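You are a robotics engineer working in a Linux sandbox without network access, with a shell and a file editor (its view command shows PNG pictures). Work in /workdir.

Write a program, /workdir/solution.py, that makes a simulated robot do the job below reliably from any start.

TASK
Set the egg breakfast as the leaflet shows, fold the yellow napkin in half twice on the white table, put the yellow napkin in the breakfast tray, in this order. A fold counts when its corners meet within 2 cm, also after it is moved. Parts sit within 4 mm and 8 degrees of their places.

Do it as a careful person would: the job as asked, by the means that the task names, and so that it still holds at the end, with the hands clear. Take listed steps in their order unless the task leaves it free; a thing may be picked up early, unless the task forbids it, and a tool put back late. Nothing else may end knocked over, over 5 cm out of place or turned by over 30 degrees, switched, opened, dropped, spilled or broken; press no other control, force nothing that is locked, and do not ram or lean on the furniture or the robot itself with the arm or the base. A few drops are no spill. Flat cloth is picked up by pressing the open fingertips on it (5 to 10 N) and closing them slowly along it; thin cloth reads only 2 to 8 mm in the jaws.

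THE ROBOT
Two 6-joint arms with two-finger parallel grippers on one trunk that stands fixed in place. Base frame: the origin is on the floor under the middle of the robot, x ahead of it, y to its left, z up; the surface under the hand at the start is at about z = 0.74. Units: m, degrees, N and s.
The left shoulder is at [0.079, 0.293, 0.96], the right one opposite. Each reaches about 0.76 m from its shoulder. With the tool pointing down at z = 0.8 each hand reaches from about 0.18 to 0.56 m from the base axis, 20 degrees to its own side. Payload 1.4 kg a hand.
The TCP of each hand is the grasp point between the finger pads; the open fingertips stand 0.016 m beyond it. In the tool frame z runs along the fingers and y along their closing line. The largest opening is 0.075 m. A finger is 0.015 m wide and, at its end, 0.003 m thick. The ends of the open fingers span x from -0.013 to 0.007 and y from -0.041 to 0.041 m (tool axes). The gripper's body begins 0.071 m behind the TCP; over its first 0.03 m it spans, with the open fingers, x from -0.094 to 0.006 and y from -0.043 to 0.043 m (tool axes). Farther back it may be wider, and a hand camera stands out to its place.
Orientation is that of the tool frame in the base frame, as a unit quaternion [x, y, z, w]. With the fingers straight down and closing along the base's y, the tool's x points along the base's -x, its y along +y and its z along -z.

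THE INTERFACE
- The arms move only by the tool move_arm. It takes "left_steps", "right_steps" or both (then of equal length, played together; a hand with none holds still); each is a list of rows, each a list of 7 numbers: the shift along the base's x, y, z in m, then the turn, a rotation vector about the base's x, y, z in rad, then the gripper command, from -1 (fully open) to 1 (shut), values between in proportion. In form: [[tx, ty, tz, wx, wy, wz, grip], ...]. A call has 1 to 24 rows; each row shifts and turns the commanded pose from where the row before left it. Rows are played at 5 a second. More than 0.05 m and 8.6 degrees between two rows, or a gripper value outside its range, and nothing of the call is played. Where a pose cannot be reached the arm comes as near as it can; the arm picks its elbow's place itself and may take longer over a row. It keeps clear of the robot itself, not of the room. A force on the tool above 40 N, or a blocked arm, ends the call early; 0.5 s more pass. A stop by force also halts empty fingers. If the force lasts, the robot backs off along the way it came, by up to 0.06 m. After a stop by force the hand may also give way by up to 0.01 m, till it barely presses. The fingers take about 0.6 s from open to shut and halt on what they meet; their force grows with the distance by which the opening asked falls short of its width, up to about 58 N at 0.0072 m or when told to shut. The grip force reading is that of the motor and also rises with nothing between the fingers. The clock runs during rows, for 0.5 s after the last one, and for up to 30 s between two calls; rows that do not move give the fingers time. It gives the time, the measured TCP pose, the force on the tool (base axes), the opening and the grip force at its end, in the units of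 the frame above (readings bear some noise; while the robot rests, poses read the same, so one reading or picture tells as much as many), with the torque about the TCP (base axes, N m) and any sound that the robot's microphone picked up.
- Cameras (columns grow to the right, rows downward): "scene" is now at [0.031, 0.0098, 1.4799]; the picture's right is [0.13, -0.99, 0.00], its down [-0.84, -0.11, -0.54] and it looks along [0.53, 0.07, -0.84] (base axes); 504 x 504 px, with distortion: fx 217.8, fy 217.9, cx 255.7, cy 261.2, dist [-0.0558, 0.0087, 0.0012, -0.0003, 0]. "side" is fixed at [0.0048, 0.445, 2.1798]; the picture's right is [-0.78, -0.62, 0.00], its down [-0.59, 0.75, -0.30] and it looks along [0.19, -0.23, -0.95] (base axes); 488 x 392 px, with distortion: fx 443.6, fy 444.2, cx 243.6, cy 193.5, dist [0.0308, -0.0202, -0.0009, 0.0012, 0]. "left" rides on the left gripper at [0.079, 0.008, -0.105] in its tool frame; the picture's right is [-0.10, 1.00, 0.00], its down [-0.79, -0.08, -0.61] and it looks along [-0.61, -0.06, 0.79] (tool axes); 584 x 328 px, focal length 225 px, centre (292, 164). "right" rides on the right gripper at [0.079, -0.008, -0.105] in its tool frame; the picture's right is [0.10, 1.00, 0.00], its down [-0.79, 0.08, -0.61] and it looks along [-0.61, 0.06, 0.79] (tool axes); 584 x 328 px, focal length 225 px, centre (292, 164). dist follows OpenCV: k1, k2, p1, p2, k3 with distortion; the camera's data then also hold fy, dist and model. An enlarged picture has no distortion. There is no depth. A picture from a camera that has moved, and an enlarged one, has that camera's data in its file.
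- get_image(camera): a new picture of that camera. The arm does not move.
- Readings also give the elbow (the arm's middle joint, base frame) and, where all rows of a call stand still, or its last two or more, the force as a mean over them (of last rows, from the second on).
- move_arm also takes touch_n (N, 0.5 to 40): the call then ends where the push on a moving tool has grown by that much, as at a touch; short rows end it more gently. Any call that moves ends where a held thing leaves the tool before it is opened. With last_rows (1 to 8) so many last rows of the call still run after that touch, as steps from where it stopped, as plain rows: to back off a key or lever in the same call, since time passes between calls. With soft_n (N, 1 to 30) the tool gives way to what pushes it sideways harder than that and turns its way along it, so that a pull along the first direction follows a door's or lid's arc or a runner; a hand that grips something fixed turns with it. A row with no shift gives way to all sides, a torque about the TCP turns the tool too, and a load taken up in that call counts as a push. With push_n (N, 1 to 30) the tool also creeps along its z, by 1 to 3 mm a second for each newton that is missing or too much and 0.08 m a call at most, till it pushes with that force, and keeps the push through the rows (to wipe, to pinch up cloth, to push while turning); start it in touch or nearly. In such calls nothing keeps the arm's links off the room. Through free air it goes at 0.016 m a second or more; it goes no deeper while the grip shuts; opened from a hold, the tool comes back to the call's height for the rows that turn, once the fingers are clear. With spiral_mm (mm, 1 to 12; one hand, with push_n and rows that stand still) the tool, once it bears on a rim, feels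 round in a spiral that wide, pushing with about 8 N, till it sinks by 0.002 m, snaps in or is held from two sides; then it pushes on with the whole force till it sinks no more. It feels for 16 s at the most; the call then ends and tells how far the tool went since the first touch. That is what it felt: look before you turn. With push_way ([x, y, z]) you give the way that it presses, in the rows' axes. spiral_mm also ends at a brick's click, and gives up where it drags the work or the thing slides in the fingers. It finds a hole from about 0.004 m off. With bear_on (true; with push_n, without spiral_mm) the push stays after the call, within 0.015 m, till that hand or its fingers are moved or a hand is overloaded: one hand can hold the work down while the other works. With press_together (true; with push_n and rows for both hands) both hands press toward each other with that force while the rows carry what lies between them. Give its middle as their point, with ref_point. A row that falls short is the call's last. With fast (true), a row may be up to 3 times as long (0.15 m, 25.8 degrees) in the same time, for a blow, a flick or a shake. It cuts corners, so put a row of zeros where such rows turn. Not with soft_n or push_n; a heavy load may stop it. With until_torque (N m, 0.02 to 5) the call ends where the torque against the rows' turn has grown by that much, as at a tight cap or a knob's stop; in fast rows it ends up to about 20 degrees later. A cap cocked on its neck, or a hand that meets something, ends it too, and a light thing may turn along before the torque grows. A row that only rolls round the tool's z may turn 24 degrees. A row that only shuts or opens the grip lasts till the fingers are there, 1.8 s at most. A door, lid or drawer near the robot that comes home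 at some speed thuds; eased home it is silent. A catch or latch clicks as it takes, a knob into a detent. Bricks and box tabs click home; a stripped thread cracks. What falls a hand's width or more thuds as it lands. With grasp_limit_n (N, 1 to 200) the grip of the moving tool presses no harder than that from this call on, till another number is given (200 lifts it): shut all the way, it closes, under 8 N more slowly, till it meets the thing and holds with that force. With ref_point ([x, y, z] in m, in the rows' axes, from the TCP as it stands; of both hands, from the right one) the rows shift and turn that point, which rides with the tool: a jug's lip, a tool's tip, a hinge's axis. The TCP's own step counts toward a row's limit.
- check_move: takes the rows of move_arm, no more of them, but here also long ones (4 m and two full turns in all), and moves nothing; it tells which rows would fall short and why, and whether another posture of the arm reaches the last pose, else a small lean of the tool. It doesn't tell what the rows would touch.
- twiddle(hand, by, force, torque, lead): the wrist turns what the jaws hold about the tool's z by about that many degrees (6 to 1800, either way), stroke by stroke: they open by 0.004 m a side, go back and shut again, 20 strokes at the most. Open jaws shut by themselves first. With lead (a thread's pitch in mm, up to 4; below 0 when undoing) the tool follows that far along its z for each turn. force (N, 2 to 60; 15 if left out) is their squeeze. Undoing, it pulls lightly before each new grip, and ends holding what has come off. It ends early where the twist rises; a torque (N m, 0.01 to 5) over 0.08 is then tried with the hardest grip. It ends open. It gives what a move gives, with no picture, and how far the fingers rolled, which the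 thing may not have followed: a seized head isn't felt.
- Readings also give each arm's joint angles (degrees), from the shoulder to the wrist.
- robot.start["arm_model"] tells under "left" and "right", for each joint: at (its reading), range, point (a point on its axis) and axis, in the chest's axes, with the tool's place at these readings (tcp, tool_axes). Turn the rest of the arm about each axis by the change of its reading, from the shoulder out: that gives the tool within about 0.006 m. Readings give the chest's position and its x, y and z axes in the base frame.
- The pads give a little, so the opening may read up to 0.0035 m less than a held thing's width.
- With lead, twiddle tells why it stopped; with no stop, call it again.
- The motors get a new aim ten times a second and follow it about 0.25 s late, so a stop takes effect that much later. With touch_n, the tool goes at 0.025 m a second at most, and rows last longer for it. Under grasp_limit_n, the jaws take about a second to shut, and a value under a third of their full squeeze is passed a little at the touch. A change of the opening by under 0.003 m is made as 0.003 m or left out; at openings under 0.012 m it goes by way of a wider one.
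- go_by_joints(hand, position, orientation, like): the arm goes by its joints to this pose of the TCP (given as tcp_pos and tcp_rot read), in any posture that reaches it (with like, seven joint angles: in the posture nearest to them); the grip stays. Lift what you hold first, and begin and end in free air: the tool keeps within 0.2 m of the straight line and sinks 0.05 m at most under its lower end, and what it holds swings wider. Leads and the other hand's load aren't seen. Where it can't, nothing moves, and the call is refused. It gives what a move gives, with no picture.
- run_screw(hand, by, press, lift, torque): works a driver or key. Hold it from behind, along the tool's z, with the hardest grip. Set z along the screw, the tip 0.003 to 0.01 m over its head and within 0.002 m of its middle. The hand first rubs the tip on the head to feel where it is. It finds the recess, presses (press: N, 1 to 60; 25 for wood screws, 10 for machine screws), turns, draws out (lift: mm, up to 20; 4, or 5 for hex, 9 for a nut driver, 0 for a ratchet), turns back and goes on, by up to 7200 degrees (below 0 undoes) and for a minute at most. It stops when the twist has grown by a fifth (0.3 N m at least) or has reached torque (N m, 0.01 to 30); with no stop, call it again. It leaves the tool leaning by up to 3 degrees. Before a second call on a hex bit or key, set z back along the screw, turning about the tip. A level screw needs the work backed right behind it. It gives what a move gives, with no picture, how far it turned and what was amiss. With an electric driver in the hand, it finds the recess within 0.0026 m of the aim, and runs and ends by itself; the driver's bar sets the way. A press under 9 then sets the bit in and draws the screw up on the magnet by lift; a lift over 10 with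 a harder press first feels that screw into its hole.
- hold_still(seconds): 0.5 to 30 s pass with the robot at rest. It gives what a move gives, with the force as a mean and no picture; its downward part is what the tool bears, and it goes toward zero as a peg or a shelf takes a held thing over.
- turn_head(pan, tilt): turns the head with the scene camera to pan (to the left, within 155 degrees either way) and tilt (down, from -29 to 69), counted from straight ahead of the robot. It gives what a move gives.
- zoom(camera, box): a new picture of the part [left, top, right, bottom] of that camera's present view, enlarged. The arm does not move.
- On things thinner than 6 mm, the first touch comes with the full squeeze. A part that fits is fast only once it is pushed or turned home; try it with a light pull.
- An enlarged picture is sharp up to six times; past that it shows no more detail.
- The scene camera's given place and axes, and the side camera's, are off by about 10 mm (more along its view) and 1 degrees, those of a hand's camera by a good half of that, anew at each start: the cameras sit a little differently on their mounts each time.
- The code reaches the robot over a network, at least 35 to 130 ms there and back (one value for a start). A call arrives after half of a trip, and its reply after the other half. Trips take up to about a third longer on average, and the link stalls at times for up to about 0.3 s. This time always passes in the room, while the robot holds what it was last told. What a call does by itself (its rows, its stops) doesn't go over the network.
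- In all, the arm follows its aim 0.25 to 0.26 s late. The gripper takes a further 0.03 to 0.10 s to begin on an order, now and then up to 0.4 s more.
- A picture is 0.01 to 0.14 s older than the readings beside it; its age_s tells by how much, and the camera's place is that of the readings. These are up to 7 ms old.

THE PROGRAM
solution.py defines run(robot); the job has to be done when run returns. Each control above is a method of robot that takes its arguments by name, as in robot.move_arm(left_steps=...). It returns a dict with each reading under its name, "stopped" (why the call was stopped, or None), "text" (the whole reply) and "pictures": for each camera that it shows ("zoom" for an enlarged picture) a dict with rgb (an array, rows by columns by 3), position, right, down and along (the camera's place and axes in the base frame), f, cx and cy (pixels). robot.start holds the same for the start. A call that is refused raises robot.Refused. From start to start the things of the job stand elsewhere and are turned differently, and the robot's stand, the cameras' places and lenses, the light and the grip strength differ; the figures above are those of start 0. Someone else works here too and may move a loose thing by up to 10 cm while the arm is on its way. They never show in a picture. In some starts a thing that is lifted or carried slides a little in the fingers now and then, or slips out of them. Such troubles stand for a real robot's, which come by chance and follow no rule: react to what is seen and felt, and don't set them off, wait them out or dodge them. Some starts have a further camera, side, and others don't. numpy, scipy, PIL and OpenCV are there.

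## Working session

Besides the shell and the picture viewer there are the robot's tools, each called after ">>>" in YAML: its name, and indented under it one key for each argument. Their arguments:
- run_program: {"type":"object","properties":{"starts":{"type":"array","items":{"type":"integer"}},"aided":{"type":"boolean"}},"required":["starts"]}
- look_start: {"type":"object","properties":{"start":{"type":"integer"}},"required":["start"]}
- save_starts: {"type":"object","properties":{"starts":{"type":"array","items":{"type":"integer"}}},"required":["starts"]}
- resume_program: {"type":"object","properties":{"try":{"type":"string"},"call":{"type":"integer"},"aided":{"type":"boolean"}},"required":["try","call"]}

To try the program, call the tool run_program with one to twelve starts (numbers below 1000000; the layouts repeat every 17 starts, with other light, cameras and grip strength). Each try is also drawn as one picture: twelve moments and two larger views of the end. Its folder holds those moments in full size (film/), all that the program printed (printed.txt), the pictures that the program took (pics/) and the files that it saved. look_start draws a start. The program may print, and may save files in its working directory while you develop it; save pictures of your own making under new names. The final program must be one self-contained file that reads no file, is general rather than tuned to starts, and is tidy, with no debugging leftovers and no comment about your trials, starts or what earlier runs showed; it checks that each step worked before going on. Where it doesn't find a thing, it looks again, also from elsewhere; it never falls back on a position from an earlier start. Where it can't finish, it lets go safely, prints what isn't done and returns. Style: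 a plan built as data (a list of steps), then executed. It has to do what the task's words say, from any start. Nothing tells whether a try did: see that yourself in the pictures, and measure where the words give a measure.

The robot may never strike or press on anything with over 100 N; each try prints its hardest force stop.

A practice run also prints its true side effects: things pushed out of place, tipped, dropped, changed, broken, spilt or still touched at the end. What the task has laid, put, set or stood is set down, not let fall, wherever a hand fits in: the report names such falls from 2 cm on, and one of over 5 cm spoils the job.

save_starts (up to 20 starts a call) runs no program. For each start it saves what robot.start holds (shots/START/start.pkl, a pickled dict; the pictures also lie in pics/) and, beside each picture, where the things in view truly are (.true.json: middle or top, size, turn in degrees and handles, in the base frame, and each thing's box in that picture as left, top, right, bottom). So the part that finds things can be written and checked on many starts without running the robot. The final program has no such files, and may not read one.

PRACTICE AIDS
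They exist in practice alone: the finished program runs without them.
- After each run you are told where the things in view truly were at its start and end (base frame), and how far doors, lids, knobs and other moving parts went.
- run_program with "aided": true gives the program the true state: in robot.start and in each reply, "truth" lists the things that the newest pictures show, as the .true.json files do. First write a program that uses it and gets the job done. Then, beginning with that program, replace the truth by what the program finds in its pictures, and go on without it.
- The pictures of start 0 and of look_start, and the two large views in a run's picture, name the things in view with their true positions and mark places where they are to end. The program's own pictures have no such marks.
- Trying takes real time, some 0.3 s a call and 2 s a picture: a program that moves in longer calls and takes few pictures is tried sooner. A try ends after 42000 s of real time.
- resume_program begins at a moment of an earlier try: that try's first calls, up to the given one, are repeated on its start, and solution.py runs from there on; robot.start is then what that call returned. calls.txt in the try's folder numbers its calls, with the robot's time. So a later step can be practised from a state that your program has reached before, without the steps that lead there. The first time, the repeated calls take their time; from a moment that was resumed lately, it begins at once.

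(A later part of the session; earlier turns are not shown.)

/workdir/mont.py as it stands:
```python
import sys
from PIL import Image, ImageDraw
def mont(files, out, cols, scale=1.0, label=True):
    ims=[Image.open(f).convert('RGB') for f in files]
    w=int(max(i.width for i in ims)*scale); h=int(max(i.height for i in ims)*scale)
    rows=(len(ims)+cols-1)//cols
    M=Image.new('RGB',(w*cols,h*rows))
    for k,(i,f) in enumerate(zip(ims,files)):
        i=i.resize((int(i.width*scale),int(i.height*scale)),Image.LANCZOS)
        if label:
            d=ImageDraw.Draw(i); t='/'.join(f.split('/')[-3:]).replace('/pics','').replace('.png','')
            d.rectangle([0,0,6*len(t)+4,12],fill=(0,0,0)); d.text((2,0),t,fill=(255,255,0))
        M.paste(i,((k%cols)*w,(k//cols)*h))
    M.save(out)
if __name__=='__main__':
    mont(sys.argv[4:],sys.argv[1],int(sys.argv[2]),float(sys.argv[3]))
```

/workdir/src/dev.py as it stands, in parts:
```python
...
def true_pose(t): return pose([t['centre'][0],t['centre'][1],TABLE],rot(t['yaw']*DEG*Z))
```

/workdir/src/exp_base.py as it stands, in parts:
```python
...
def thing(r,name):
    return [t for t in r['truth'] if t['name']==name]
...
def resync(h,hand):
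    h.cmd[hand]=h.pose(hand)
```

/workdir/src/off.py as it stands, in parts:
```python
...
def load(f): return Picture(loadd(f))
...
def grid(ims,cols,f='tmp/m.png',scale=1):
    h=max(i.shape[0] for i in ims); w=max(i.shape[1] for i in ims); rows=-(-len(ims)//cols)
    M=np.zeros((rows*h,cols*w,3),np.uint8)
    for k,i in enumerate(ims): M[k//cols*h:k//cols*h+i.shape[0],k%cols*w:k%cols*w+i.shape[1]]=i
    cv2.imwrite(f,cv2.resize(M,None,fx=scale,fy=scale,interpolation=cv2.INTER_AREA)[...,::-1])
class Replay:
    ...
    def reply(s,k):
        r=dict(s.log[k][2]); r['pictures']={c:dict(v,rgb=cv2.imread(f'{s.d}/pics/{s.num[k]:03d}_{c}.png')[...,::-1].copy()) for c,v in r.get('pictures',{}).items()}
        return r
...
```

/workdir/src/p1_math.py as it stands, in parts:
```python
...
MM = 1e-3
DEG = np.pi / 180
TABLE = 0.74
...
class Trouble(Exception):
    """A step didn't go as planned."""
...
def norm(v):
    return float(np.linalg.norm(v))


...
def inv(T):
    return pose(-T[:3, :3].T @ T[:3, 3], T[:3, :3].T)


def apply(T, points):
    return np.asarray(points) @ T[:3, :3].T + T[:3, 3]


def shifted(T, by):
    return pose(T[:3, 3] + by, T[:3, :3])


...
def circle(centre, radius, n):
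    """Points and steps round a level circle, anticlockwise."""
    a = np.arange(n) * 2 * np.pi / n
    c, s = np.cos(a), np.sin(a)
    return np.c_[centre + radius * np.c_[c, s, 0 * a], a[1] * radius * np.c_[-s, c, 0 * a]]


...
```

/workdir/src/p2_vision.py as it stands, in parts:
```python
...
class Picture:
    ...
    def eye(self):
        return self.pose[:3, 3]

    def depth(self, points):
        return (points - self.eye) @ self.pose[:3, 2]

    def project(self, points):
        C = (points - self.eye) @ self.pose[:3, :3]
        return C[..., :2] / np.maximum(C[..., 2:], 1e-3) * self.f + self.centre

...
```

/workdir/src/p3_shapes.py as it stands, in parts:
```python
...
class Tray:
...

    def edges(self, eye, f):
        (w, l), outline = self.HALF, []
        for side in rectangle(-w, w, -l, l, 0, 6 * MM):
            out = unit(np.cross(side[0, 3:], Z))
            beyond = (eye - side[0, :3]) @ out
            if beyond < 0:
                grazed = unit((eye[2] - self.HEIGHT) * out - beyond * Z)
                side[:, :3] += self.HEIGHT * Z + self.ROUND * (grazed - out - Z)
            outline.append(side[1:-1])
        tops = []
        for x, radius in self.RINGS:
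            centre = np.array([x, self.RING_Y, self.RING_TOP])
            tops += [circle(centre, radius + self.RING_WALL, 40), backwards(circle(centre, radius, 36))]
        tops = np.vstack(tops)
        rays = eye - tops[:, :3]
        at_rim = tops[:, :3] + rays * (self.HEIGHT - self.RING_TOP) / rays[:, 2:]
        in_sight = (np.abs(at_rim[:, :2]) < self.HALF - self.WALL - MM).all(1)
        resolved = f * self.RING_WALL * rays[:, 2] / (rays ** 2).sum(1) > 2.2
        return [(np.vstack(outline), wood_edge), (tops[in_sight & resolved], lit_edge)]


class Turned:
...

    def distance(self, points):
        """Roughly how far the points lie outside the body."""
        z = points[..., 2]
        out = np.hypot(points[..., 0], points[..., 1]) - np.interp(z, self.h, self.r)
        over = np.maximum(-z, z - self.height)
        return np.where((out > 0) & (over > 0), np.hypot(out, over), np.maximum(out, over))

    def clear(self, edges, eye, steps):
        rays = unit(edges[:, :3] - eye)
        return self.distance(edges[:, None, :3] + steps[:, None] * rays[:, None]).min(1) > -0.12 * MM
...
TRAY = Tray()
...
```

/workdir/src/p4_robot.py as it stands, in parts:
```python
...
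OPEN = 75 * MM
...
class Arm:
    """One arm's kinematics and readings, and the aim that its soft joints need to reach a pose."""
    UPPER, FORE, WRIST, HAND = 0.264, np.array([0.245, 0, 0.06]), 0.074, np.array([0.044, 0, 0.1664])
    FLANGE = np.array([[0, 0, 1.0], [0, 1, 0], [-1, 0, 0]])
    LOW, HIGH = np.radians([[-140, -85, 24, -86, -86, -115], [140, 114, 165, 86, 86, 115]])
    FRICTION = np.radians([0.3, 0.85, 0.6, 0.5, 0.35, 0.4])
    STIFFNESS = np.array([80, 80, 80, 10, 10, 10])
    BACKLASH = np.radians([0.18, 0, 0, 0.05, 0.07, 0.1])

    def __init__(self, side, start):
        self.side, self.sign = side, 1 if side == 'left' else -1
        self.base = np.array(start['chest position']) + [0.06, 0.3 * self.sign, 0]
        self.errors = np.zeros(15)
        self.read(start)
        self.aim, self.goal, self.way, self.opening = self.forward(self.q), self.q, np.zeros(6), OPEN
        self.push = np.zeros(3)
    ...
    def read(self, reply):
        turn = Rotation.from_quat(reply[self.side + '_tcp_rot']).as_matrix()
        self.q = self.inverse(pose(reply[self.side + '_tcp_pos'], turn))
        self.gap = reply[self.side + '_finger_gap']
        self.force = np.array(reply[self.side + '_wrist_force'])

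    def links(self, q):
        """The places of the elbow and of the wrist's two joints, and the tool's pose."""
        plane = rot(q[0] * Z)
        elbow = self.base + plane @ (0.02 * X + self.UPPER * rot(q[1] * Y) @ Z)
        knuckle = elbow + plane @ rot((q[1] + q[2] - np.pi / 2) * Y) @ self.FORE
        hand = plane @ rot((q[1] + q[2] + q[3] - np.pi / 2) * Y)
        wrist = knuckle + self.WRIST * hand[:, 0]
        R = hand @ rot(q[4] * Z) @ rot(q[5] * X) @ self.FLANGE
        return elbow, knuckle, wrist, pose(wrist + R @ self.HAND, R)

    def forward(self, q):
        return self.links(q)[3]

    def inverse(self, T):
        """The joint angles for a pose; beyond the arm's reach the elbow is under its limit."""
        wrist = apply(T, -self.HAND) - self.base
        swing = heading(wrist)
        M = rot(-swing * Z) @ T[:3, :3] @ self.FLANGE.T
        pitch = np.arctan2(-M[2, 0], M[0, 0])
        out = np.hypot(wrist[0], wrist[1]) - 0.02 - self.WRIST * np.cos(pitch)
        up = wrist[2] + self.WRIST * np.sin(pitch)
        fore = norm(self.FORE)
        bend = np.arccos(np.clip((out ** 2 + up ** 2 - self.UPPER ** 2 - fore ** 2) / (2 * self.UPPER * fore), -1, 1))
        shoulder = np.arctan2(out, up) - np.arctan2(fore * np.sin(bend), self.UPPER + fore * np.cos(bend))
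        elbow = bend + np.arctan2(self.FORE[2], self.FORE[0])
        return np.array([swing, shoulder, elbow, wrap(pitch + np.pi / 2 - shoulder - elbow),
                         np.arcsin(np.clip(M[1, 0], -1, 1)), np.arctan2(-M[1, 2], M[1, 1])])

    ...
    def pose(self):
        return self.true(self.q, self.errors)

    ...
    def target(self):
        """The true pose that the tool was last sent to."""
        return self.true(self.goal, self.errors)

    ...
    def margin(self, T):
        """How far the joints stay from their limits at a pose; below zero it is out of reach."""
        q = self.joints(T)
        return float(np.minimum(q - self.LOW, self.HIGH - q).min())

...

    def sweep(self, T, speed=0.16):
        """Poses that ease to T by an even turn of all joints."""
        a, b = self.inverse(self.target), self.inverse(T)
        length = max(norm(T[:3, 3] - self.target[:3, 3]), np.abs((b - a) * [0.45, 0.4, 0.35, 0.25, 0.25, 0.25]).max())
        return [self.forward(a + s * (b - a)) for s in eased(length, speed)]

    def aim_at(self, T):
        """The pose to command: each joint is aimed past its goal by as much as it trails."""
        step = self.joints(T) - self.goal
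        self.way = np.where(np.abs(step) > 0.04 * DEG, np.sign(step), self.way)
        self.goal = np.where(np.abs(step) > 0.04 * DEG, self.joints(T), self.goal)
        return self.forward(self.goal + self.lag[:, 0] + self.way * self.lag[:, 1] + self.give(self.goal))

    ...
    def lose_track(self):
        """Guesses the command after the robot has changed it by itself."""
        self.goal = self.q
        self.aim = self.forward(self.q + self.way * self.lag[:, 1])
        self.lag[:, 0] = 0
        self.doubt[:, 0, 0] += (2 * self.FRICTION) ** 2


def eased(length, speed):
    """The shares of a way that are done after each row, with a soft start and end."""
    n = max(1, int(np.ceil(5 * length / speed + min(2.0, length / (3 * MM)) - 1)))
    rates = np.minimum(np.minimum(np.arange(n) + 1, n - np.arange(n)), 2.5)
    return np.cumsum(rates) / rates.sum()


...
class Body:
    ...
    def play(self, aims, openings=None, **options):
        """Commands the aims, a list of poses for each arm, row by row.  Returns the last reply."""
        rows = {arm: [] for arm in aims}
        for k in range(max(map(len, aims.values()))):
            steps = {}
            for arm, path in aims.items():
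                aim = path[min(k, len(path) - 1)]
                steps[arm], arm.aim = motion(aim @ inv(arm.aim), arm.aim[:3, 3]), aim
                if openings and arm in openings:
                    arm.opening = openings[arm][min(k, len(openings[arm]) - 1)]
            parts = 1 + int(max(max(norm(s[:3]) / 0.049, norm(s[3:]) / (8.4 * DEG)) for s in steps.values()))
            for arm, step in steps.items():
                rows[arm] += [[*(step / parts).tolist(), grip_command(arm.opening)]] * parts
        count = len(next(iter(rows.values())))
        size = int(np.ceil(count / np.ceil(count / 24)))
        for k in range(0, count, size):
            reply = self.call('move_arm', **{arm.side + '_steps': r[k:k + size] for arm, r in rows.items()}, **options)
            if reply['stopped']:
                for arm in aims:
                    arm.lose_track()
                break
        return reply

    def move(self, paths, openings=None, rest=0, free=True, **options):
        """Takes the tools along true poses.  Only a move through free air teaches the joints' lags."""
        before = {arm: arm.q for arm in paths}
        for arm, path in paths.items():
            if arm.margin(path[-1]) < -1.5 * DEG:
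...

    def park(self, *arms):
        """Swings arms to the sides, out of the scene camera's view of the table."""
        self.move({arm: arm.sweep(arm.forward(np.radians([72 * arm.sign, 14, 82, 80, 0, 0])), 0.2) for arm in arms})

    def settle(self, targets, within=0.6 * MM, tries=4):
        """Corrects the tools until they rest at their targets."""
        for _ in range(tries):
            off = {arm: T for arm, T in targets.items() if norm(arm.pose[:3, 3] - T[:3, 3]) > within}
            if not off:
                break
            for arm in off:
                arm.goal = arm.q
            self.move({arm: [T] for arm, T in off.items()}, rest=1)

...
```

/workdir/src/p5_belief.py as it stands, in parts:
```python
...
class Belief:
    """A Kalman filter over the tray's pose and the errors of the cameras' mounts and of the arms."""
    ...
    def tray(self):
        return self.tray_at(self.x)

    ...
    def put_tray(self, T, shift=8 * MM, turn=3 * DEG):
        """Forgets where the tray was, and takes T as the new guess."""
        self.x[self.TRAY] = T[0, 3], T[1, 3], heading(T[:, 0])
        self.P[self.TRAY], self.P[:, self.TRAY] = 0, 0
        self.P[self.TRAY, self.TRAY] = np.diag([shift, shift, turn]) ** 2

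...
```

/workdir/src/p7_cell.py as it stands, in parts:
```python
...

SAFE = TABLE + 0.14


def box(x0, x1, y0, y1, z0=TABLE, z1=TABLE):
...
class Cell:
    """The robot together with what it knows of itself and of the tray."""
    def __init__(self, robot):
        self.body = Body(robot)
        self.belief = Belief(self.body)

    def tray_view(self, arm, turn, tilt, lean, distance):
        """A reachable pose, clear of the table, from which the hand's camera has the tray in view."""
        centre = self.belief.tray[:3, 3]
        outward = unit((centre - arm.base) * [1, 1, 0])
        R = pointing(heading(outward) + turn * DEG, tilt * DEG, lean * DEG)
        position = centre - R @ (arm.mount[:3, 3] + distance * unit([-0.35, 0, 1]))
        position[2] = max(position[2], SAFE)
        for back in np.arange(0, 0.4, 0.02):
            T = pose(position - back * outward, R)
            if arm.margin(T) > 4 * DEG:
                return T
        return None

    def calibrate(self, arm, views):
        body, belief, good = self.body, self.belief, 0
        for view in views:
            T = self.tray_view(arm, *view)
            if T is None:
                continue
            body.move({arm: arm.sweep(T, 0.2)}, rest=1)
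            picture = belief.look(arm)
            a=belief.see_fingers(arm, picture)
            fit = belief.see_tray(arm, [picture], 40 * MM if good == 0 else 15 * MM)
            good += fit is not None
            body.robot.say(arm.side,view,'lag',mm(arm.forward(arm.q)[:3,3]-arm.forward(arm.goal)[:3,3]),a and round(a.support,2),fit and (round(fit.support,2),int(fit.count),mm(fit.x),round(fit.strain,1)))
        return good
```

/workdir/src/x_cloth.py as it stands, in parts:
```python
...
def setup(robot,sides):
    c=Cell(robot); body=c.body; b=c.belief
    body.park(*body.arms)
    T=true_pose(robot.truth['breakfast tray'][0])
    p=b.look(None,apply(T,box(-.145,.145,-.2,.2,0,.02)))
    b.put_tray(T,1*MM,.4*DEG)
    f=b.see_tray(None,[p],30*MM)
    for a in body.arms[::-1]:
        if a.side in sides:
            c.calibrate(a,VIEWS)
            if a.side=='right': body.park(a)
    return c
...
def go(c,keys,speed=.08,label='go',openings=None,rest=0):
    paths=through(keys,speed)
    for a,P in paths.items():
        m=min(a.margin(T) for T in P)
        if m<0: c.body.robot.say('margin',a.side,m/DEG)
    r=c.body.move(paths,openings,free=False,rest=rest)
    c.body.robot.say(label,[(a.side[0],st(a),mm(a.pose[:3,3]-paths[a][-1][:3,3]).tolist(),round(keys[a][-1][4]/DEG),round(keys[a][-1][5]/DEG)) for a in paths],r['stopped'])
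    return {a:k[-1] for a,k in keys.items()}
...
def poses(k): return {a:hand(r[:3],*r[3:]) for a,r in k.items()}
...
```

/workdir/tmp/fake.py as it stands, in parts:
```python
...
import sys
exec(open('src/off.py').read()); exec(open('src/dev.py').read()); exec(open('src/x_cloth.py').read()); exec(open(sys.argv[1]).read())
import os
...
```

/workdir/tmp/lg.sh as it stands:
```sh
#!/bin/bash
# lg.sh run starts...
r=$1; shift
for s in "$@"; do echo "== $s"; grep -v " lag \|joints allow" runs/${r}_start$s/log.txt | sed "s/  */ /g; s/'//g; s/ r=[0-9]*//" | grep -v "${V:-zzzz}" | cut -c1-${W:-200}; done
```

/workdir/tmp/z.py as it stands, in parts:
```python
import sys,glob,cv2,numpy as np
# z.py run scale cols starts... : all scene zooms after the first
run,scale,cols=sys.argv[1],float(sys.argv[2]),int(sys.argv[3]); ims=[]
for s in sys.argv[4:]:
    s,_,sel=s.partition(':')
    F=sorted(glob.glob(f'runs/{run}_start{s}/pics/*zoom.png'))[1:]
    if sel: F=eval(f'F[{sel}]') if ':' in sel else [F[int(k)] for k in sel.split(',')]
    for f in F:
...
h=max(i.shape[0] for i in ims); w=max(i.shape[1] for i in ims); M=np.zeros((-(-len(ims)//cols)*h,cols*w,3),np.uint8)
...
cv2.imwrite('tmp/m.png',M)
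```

View /workdir/tmp/m.png

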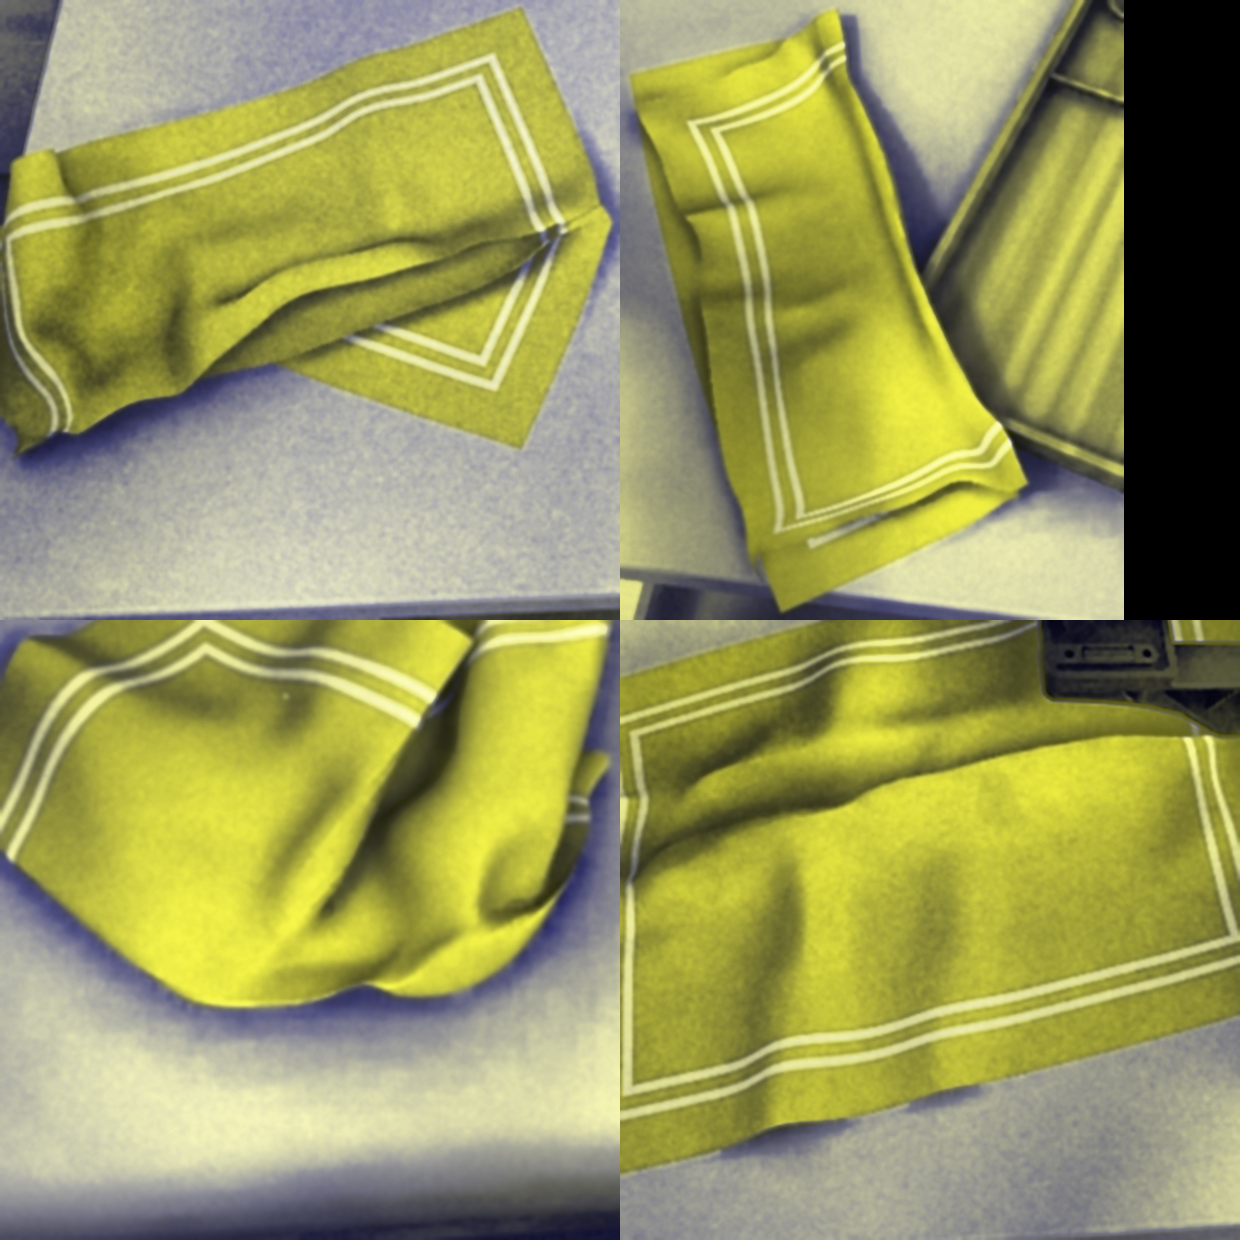

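```bash
cd /workdir && cat > tmp/zz.py <<'E'
import sys,cv2,numpy as np
exec(open('src/off.py').read())
cols=int(sys.argv[1]); k=float(sys.argv[2]); ims=[]
for f in sys.argv[3:]:
    r,s,n=f.split('/'); im=cv2.imread(glob.glob(f'runs/{r}_start{s}/pics/{int(n):03d}_*.png')[0])[...,::-1]
    g=cv2.createCLAHE(4,(2,2)).apply(cv2.GaussianBlur(im[...,0].copy(),(0,0),1.2)); o=cv2.resize(np.dstack([g,g,im[...,2]]),None,fx=k,fy=k,interpolation=cv2.INTER_AREA); cv2.putText(o,f,(2,12),0,.45,(255,0,0),1); ims.append(o)
grid(ims,cols)
E
python3 tmp/zz.py 3 .85 011/6/35 011/6/40 011/6/43 011/6/47 011/6/50 011/6/53 011/15/34 011/15/38 011/15/44 011/12/34 011/12/38 011/12/44
```

```text
(no output)
```

View /workdir/tmp/m.png

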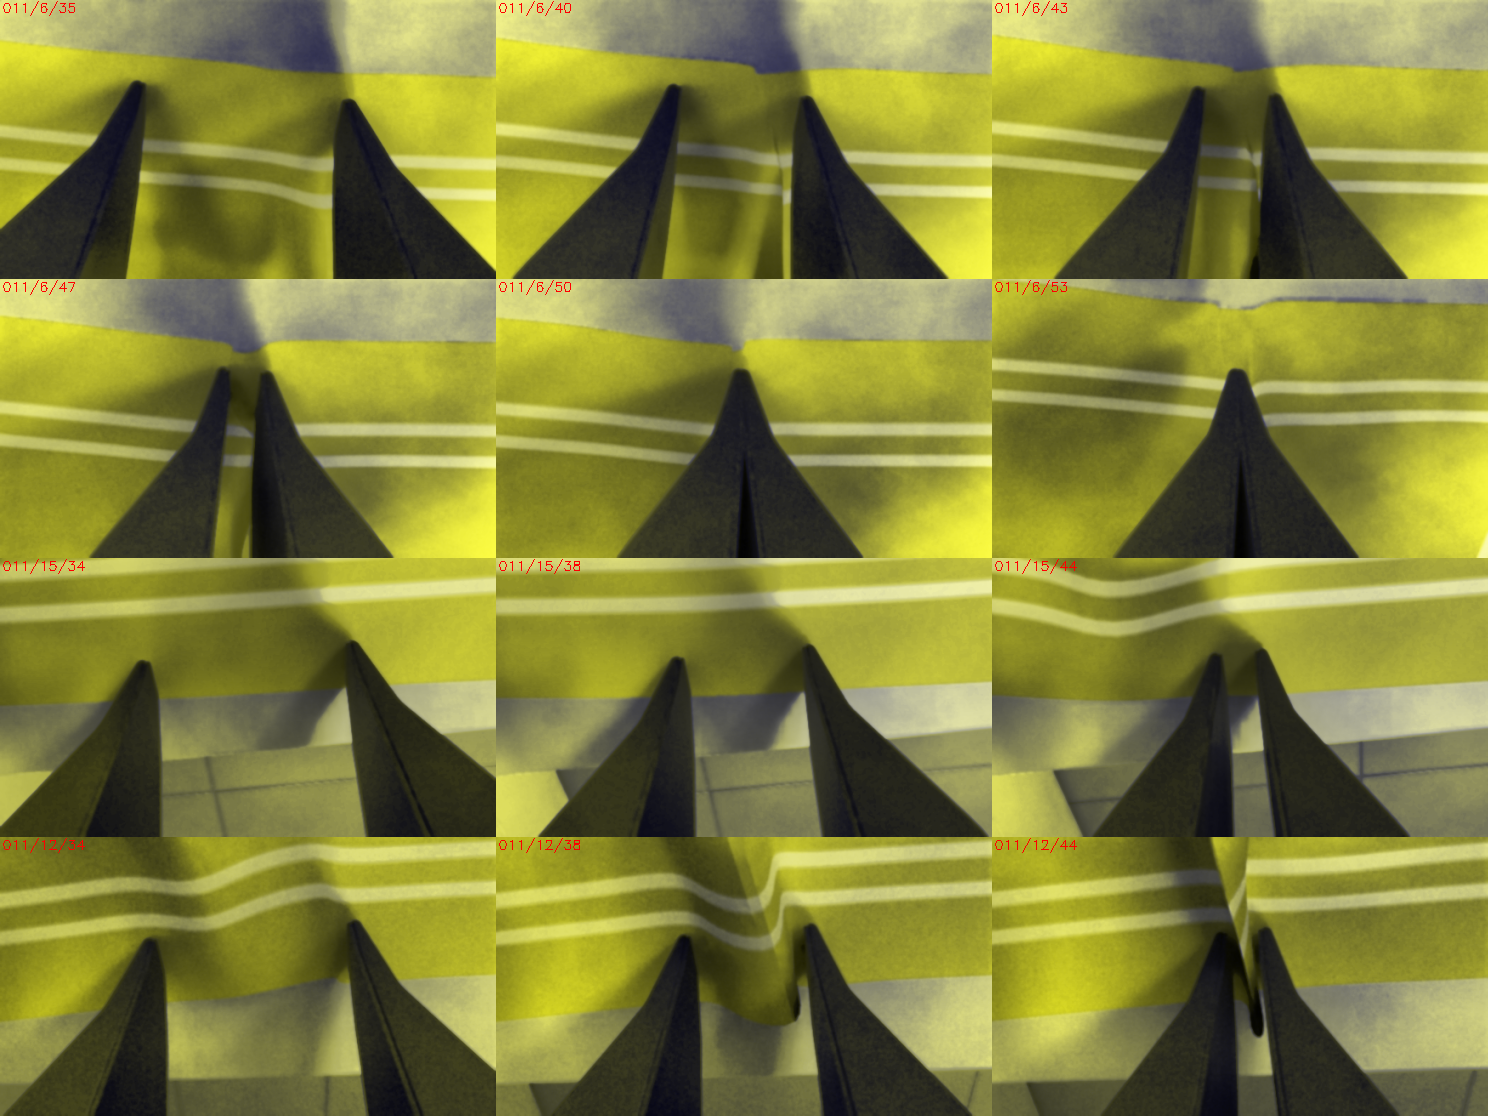

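```bash
cd /workdir
python3 mont.py tmp/m.png 3 1.0 $(ls runs/010_start6/film/*.png | sed -n '9,10p') runs/010_start15/film/08* runs/010_start0/film/0[89]* start0/pics/000_side.png
```

```text
(no output)
```

View /workdir/tmp/m.png

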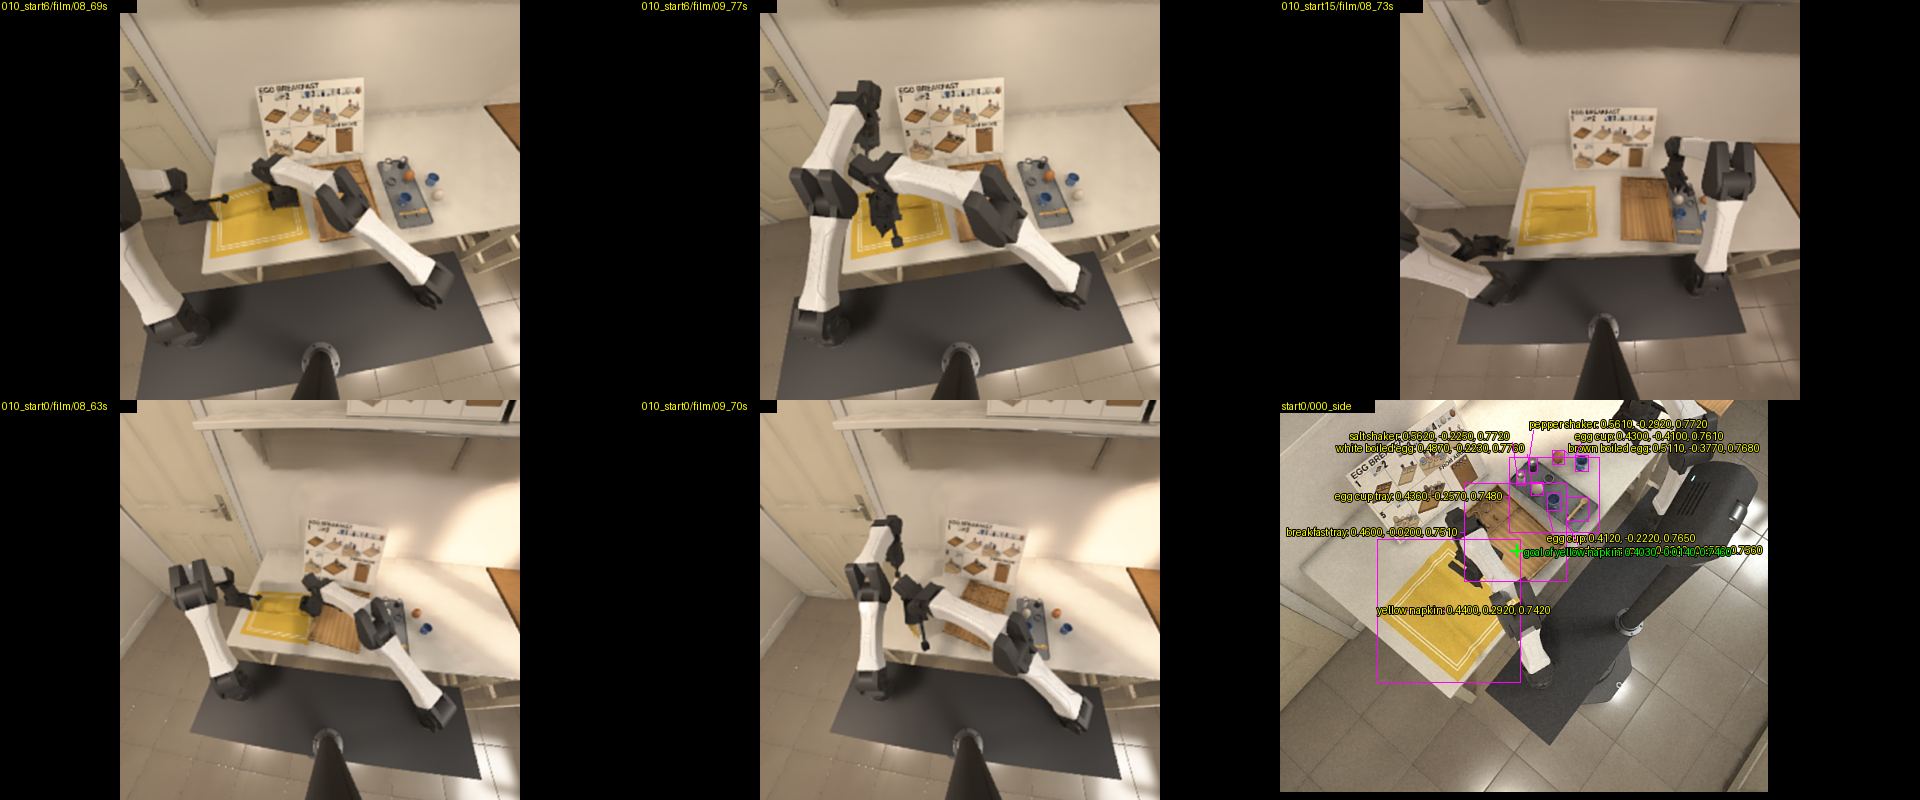

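```bash
cd /workdir && python3 - <<'E'
s=open('src/p4_robot.py').read()
s=s.replace('''        bend = np.arccos(np.clip((out ** 2 + up ** 2 - self.UPPER ** 2 - fore ** 2) / (2 * self.UPPER * fore), -1, 1))
''','''        cosine = (out ** 2 + up ** 2 - self.UPPER ** 2 - fore ** 2) / (2 * self.UPPER * fore)
        bend = np.arccos(max(cosine, -1)) if cosine < 1 else -np.sqrt(2 * cosine - 2)
''')
s=s.replace('''        """The places of the elbow and of the wrist's two joints, and the tool's pose."""''','''        """The places of the elbow, of the wrist's two joints and of its motor, and the tool's pose."""''')
s=s.replace('''        return elbow, knuckle, wrist, pose(wrist + R @ self.HAND, R)

    def forward(self, q):
        return self.links(q)[3]
''','''        return elbow, knuckle, wrist, wrist + 0.055 * hand[:, 2], pose(wrist + R @ self.HAND, R)

    def forward(self, q):
        return self.links(q)[-1]

    def spheres(self, T, opening):
        """Centres and radii of spheres that make up the arm with its tool at T, the fingers last."""
        elbow, knuckle, wrist, motor, _ = self.links(self.inverse(T))
        shares = np.linspace(0, 1, 7)[:, None]
        links = np.vstack([self.base + shares * (elbow - self.base), elbow + shares[1:] * (knuckle - elbow), wrist, motor])
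        radii = np.array([60, 45, 40, 40, 40, 48, 55, 52, 48, 45, 42, 42, 44, 42, 44]) * MM
        hand = np.vstack([self.SHELL * [1, -self.sign, 1, 1]] +
                         [(self.FINGER + [0, opening / 2, 0, 0]) * [1, side, 1, 1] for side in (-1, 1)])
        return np.vstack([links, apply(T, hand[:, :3])]), np.r_[radii, hand[:, 3]]
''')
s=s.replace('''    BACKLASH =''','''    SHELL = MM * np.array([[-44, 0, -125, 38], [86, -8, -114, 17], [60, -8, -110, 8], [35, -8, -105, 8]] +
                          [[x, y, -91, 20] for x in (-12, -44, -76) for y in (-36, 0, 36)])
    FINGER = MM * np.array([[5, 1.5, 14, 2], [-3, 1.5, 14, 2], [4, 3, 3, 3.5], [-12, 3, 4, 3.5], [2, 4, -10, 5],
                            [-12, 4, -10, 5], [-26, 4, -10, 5], [-1, 8, -26, 8], [-22, 8, -26, 8], [-42, 7, -27, 7],
                            [-5, 12, -48, 12], [-32, 12, -48, 12], [-62, 11, -49, 11], [-80, 11, -62, 11]])
    BACKLASH =''')
a=s.index('    def sweep('); b=s.index('    def aim_at(')
s=s[:a]+'''    def sweep(self, T, speed=0.18, rise=0.0):
        """Poses that ease to T by an even turn of all joints, with the shoulder raised on the way."""
        a, b = self.inverse(self.target), self.inverse(T)
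        length = max(norm(T[:3, 3] - self.target[:3, 3]), np.abs((b - a) * [0.45, 0.4, 0.35, 0.25, 0.25, 0.25]).max())
        return [self.forward(a + s * (b - a) - rise * (1 - (2 * s - 1) ** 4) * np.eye(6)[1])
                for s in eased(length + 0.6 * rise, speed)]

'''+s[b:]
a=s.index('    def park('); b=s.index('    def settle(')
s=s[:a]+s[b:]
s=s.replace('''            if reply['stopped']:
                for arm in aims:
                    arm.lose_track()
                break
        return reply
''','''            if reply['stopped']:
                break
        astray = any(norm(arm.forward(arm.q)[:3, 3] - arm.aim[:3, 3]) > 0.06 for arm in aims)
        if reply['stopped'] or astray:
            for arm in aims:
                arm.lose_track()
        if astray and not reply['stopped']:
            raise Trouble('an arm did not follow its way')
        return reply
''')
open('src/p4_robot.py','w').write(s)
s=open('src/p7_cell.py').read()
s=s.replace('''        self.belief = Belief(self.body)
''','''        self.belief = Belief(self.body)
        self.things = []

    def clearance(self, arm, T, opening, without=(), table=True):
        """How far an arm with its tool at T stays from the trunk, the table, the tray and the things."""
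        centres, radii = arm.spheres(T, opening)
        gaps = [np.hypot(centres[:, 0], centres[:, 1]) - TRUNK, TRAY.distance(apply(inv(self.belief.tray), centres))]
        gaps += [thing.distance(centres) for thing in self.things if thing not in without]
        if table:
            gaps.append(centres[:, 2] - TABLE)
        return float((np.min(gaps, axis=0) - radii).min())

    def apart(self, poses, opening=OPEN):
        """How far the arms stay from each other; one with no pose given stays where it is."""
        (a, ra), (b, rb) = (arm.spheres(poses[arm] if arm in poses else arm.target, opening) for arm in self.body.arms)
        return float((np.linalg.norm(a[:, None] - b, axis=2) - ra[:, None] - rb).min())

    def travel(self, targets, openings=None, load=0.0, speed=0.18):
        """Swings tools to their targets, as high as it takes to pass all else with a load that long."""
        paths = {}
        for arm, T in targets.items():
            if arm.margin(T) < 0:
                raise Trouble(f'the {arm.side} arm cannot reach there')

            def room(P):
                return min(self.clearance(arm, shifted(P, -load * Z), OPEN), self.apart({arm: P}))

            wanted = min(30 * MM, room(arm.target) - MM, room(T) - MM)
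            options = [arm.sweep(T, speed, rise * DEG) for rise in (0, 6, 13, 22, 35)]
            paths[arm] = max(options, key=lambda path: min(wanted, *map(room, path)))
        return self.body.move(paths, openings and {arm: [opening] for arm, opening in openings.items()}, rest=1)

    def park(self, *arms):
        """Swings arms to the sides, out of the scene camera's view of the table."""
        self.travel({arm: arm.forward(np.radians([72 * arm.sign, 14, 82, 80, 0, 0])) for arm in arms}, speed=0.22)
''')
s=s.replace("SAFE = TABLE + 0.14\n","SAFE = TABLE + 0.14\nTRUNK = 0.06\n")
s=s.replace("body.move({arm: arm.sweep(T, 0.2)}, rest=1)","self.travel({arm: T})")
s=s.replace("            a=belief.see_fingers","            belief.see_fingers")
a=s.index("            body.robot.say"); b=s.index("        return good")
s=s[:a]+s[b:]
open('src/p7_cell.py','w').write(s)
s=open('src/p3_shapes.py').read()
s=s.replace('''    def edges(self, eye, f):
        (w, l), outline''','''    def distance(self, points):
        """How far points lie from the walls, the floor and the rings' end of the tray."""
        out = (np.abs(points[:, :2]) - self.HALF).max(1)
        wall = np.hypot(np.maximum(np.abs(out + self.WALL / 2) - self.WALL / 2, 0), np.maximum(points[:, 2] - self.HEIGHT, 0))
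        floor = points[:, 2] - np.where(points[:, 1] > self.DIVIDER[0], self.DIVIDER_TOP, self.FLOOR)
        return np.where(out < 0, np.minimum(wall, floor), wall)

    def edges(self, eye, f):
        (w, l), outline''')
open('src/p3_shapes.py','w').write(s)
s=open('src/x_cloth.py').read()
s=s.replace("    body.park(*body.arms)\n    T=true_pose(robot.truth['breakfast tray'][0])\n","    T=true_pose(robot.truth['breakfast tray'][0]); b.put_tray(T); c.park(*body.arms)\n").replace("body.park(a)","c.park(a)")
open('src/x_cloth.py','w').write(s)
E
cat > tmp/sp.py <<'E'
exec(open('src/off.py').read())
ims=[]
for d,k,n in (('runs/010_start6',28,'039'),('runs/010_start0',27,'039'),('runs/010_start5',29,'040'),('runs/010_start5',44,'060')):
    L=pickle.load(open(d+'/log.pkl','rb')); s=dict(L[0][2]); s['pictures']={c:dict(v,rgb=np.zeros((4,4,3),np.uint8)) for c,v in s['pictures'].items()}
    class R: start=s
    c=Cell(R); p=load(f'{d}/pics/{n}_zoom.png'); im=p.rgb.copy()
    for a in c.body.arms:
        a.read(L[k][2]); a.goal=a.q; C,r=a.spheres(a.pose,0)
        for u,rr in zip(p.project(C),r*p.f/p.depth(C)): cv2.circle(im,tuple(int(v) for v in u),int(rr),(255,0,255),1)
    print(c.apart({},0)); ims.append(im)
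grid(ims,2,scale=1.1)
E
python3 tmp/sp.py
```

```text
-0.01856287417064445
0.011746870876947264
0.11822588094291152
0.32977697576566584
```

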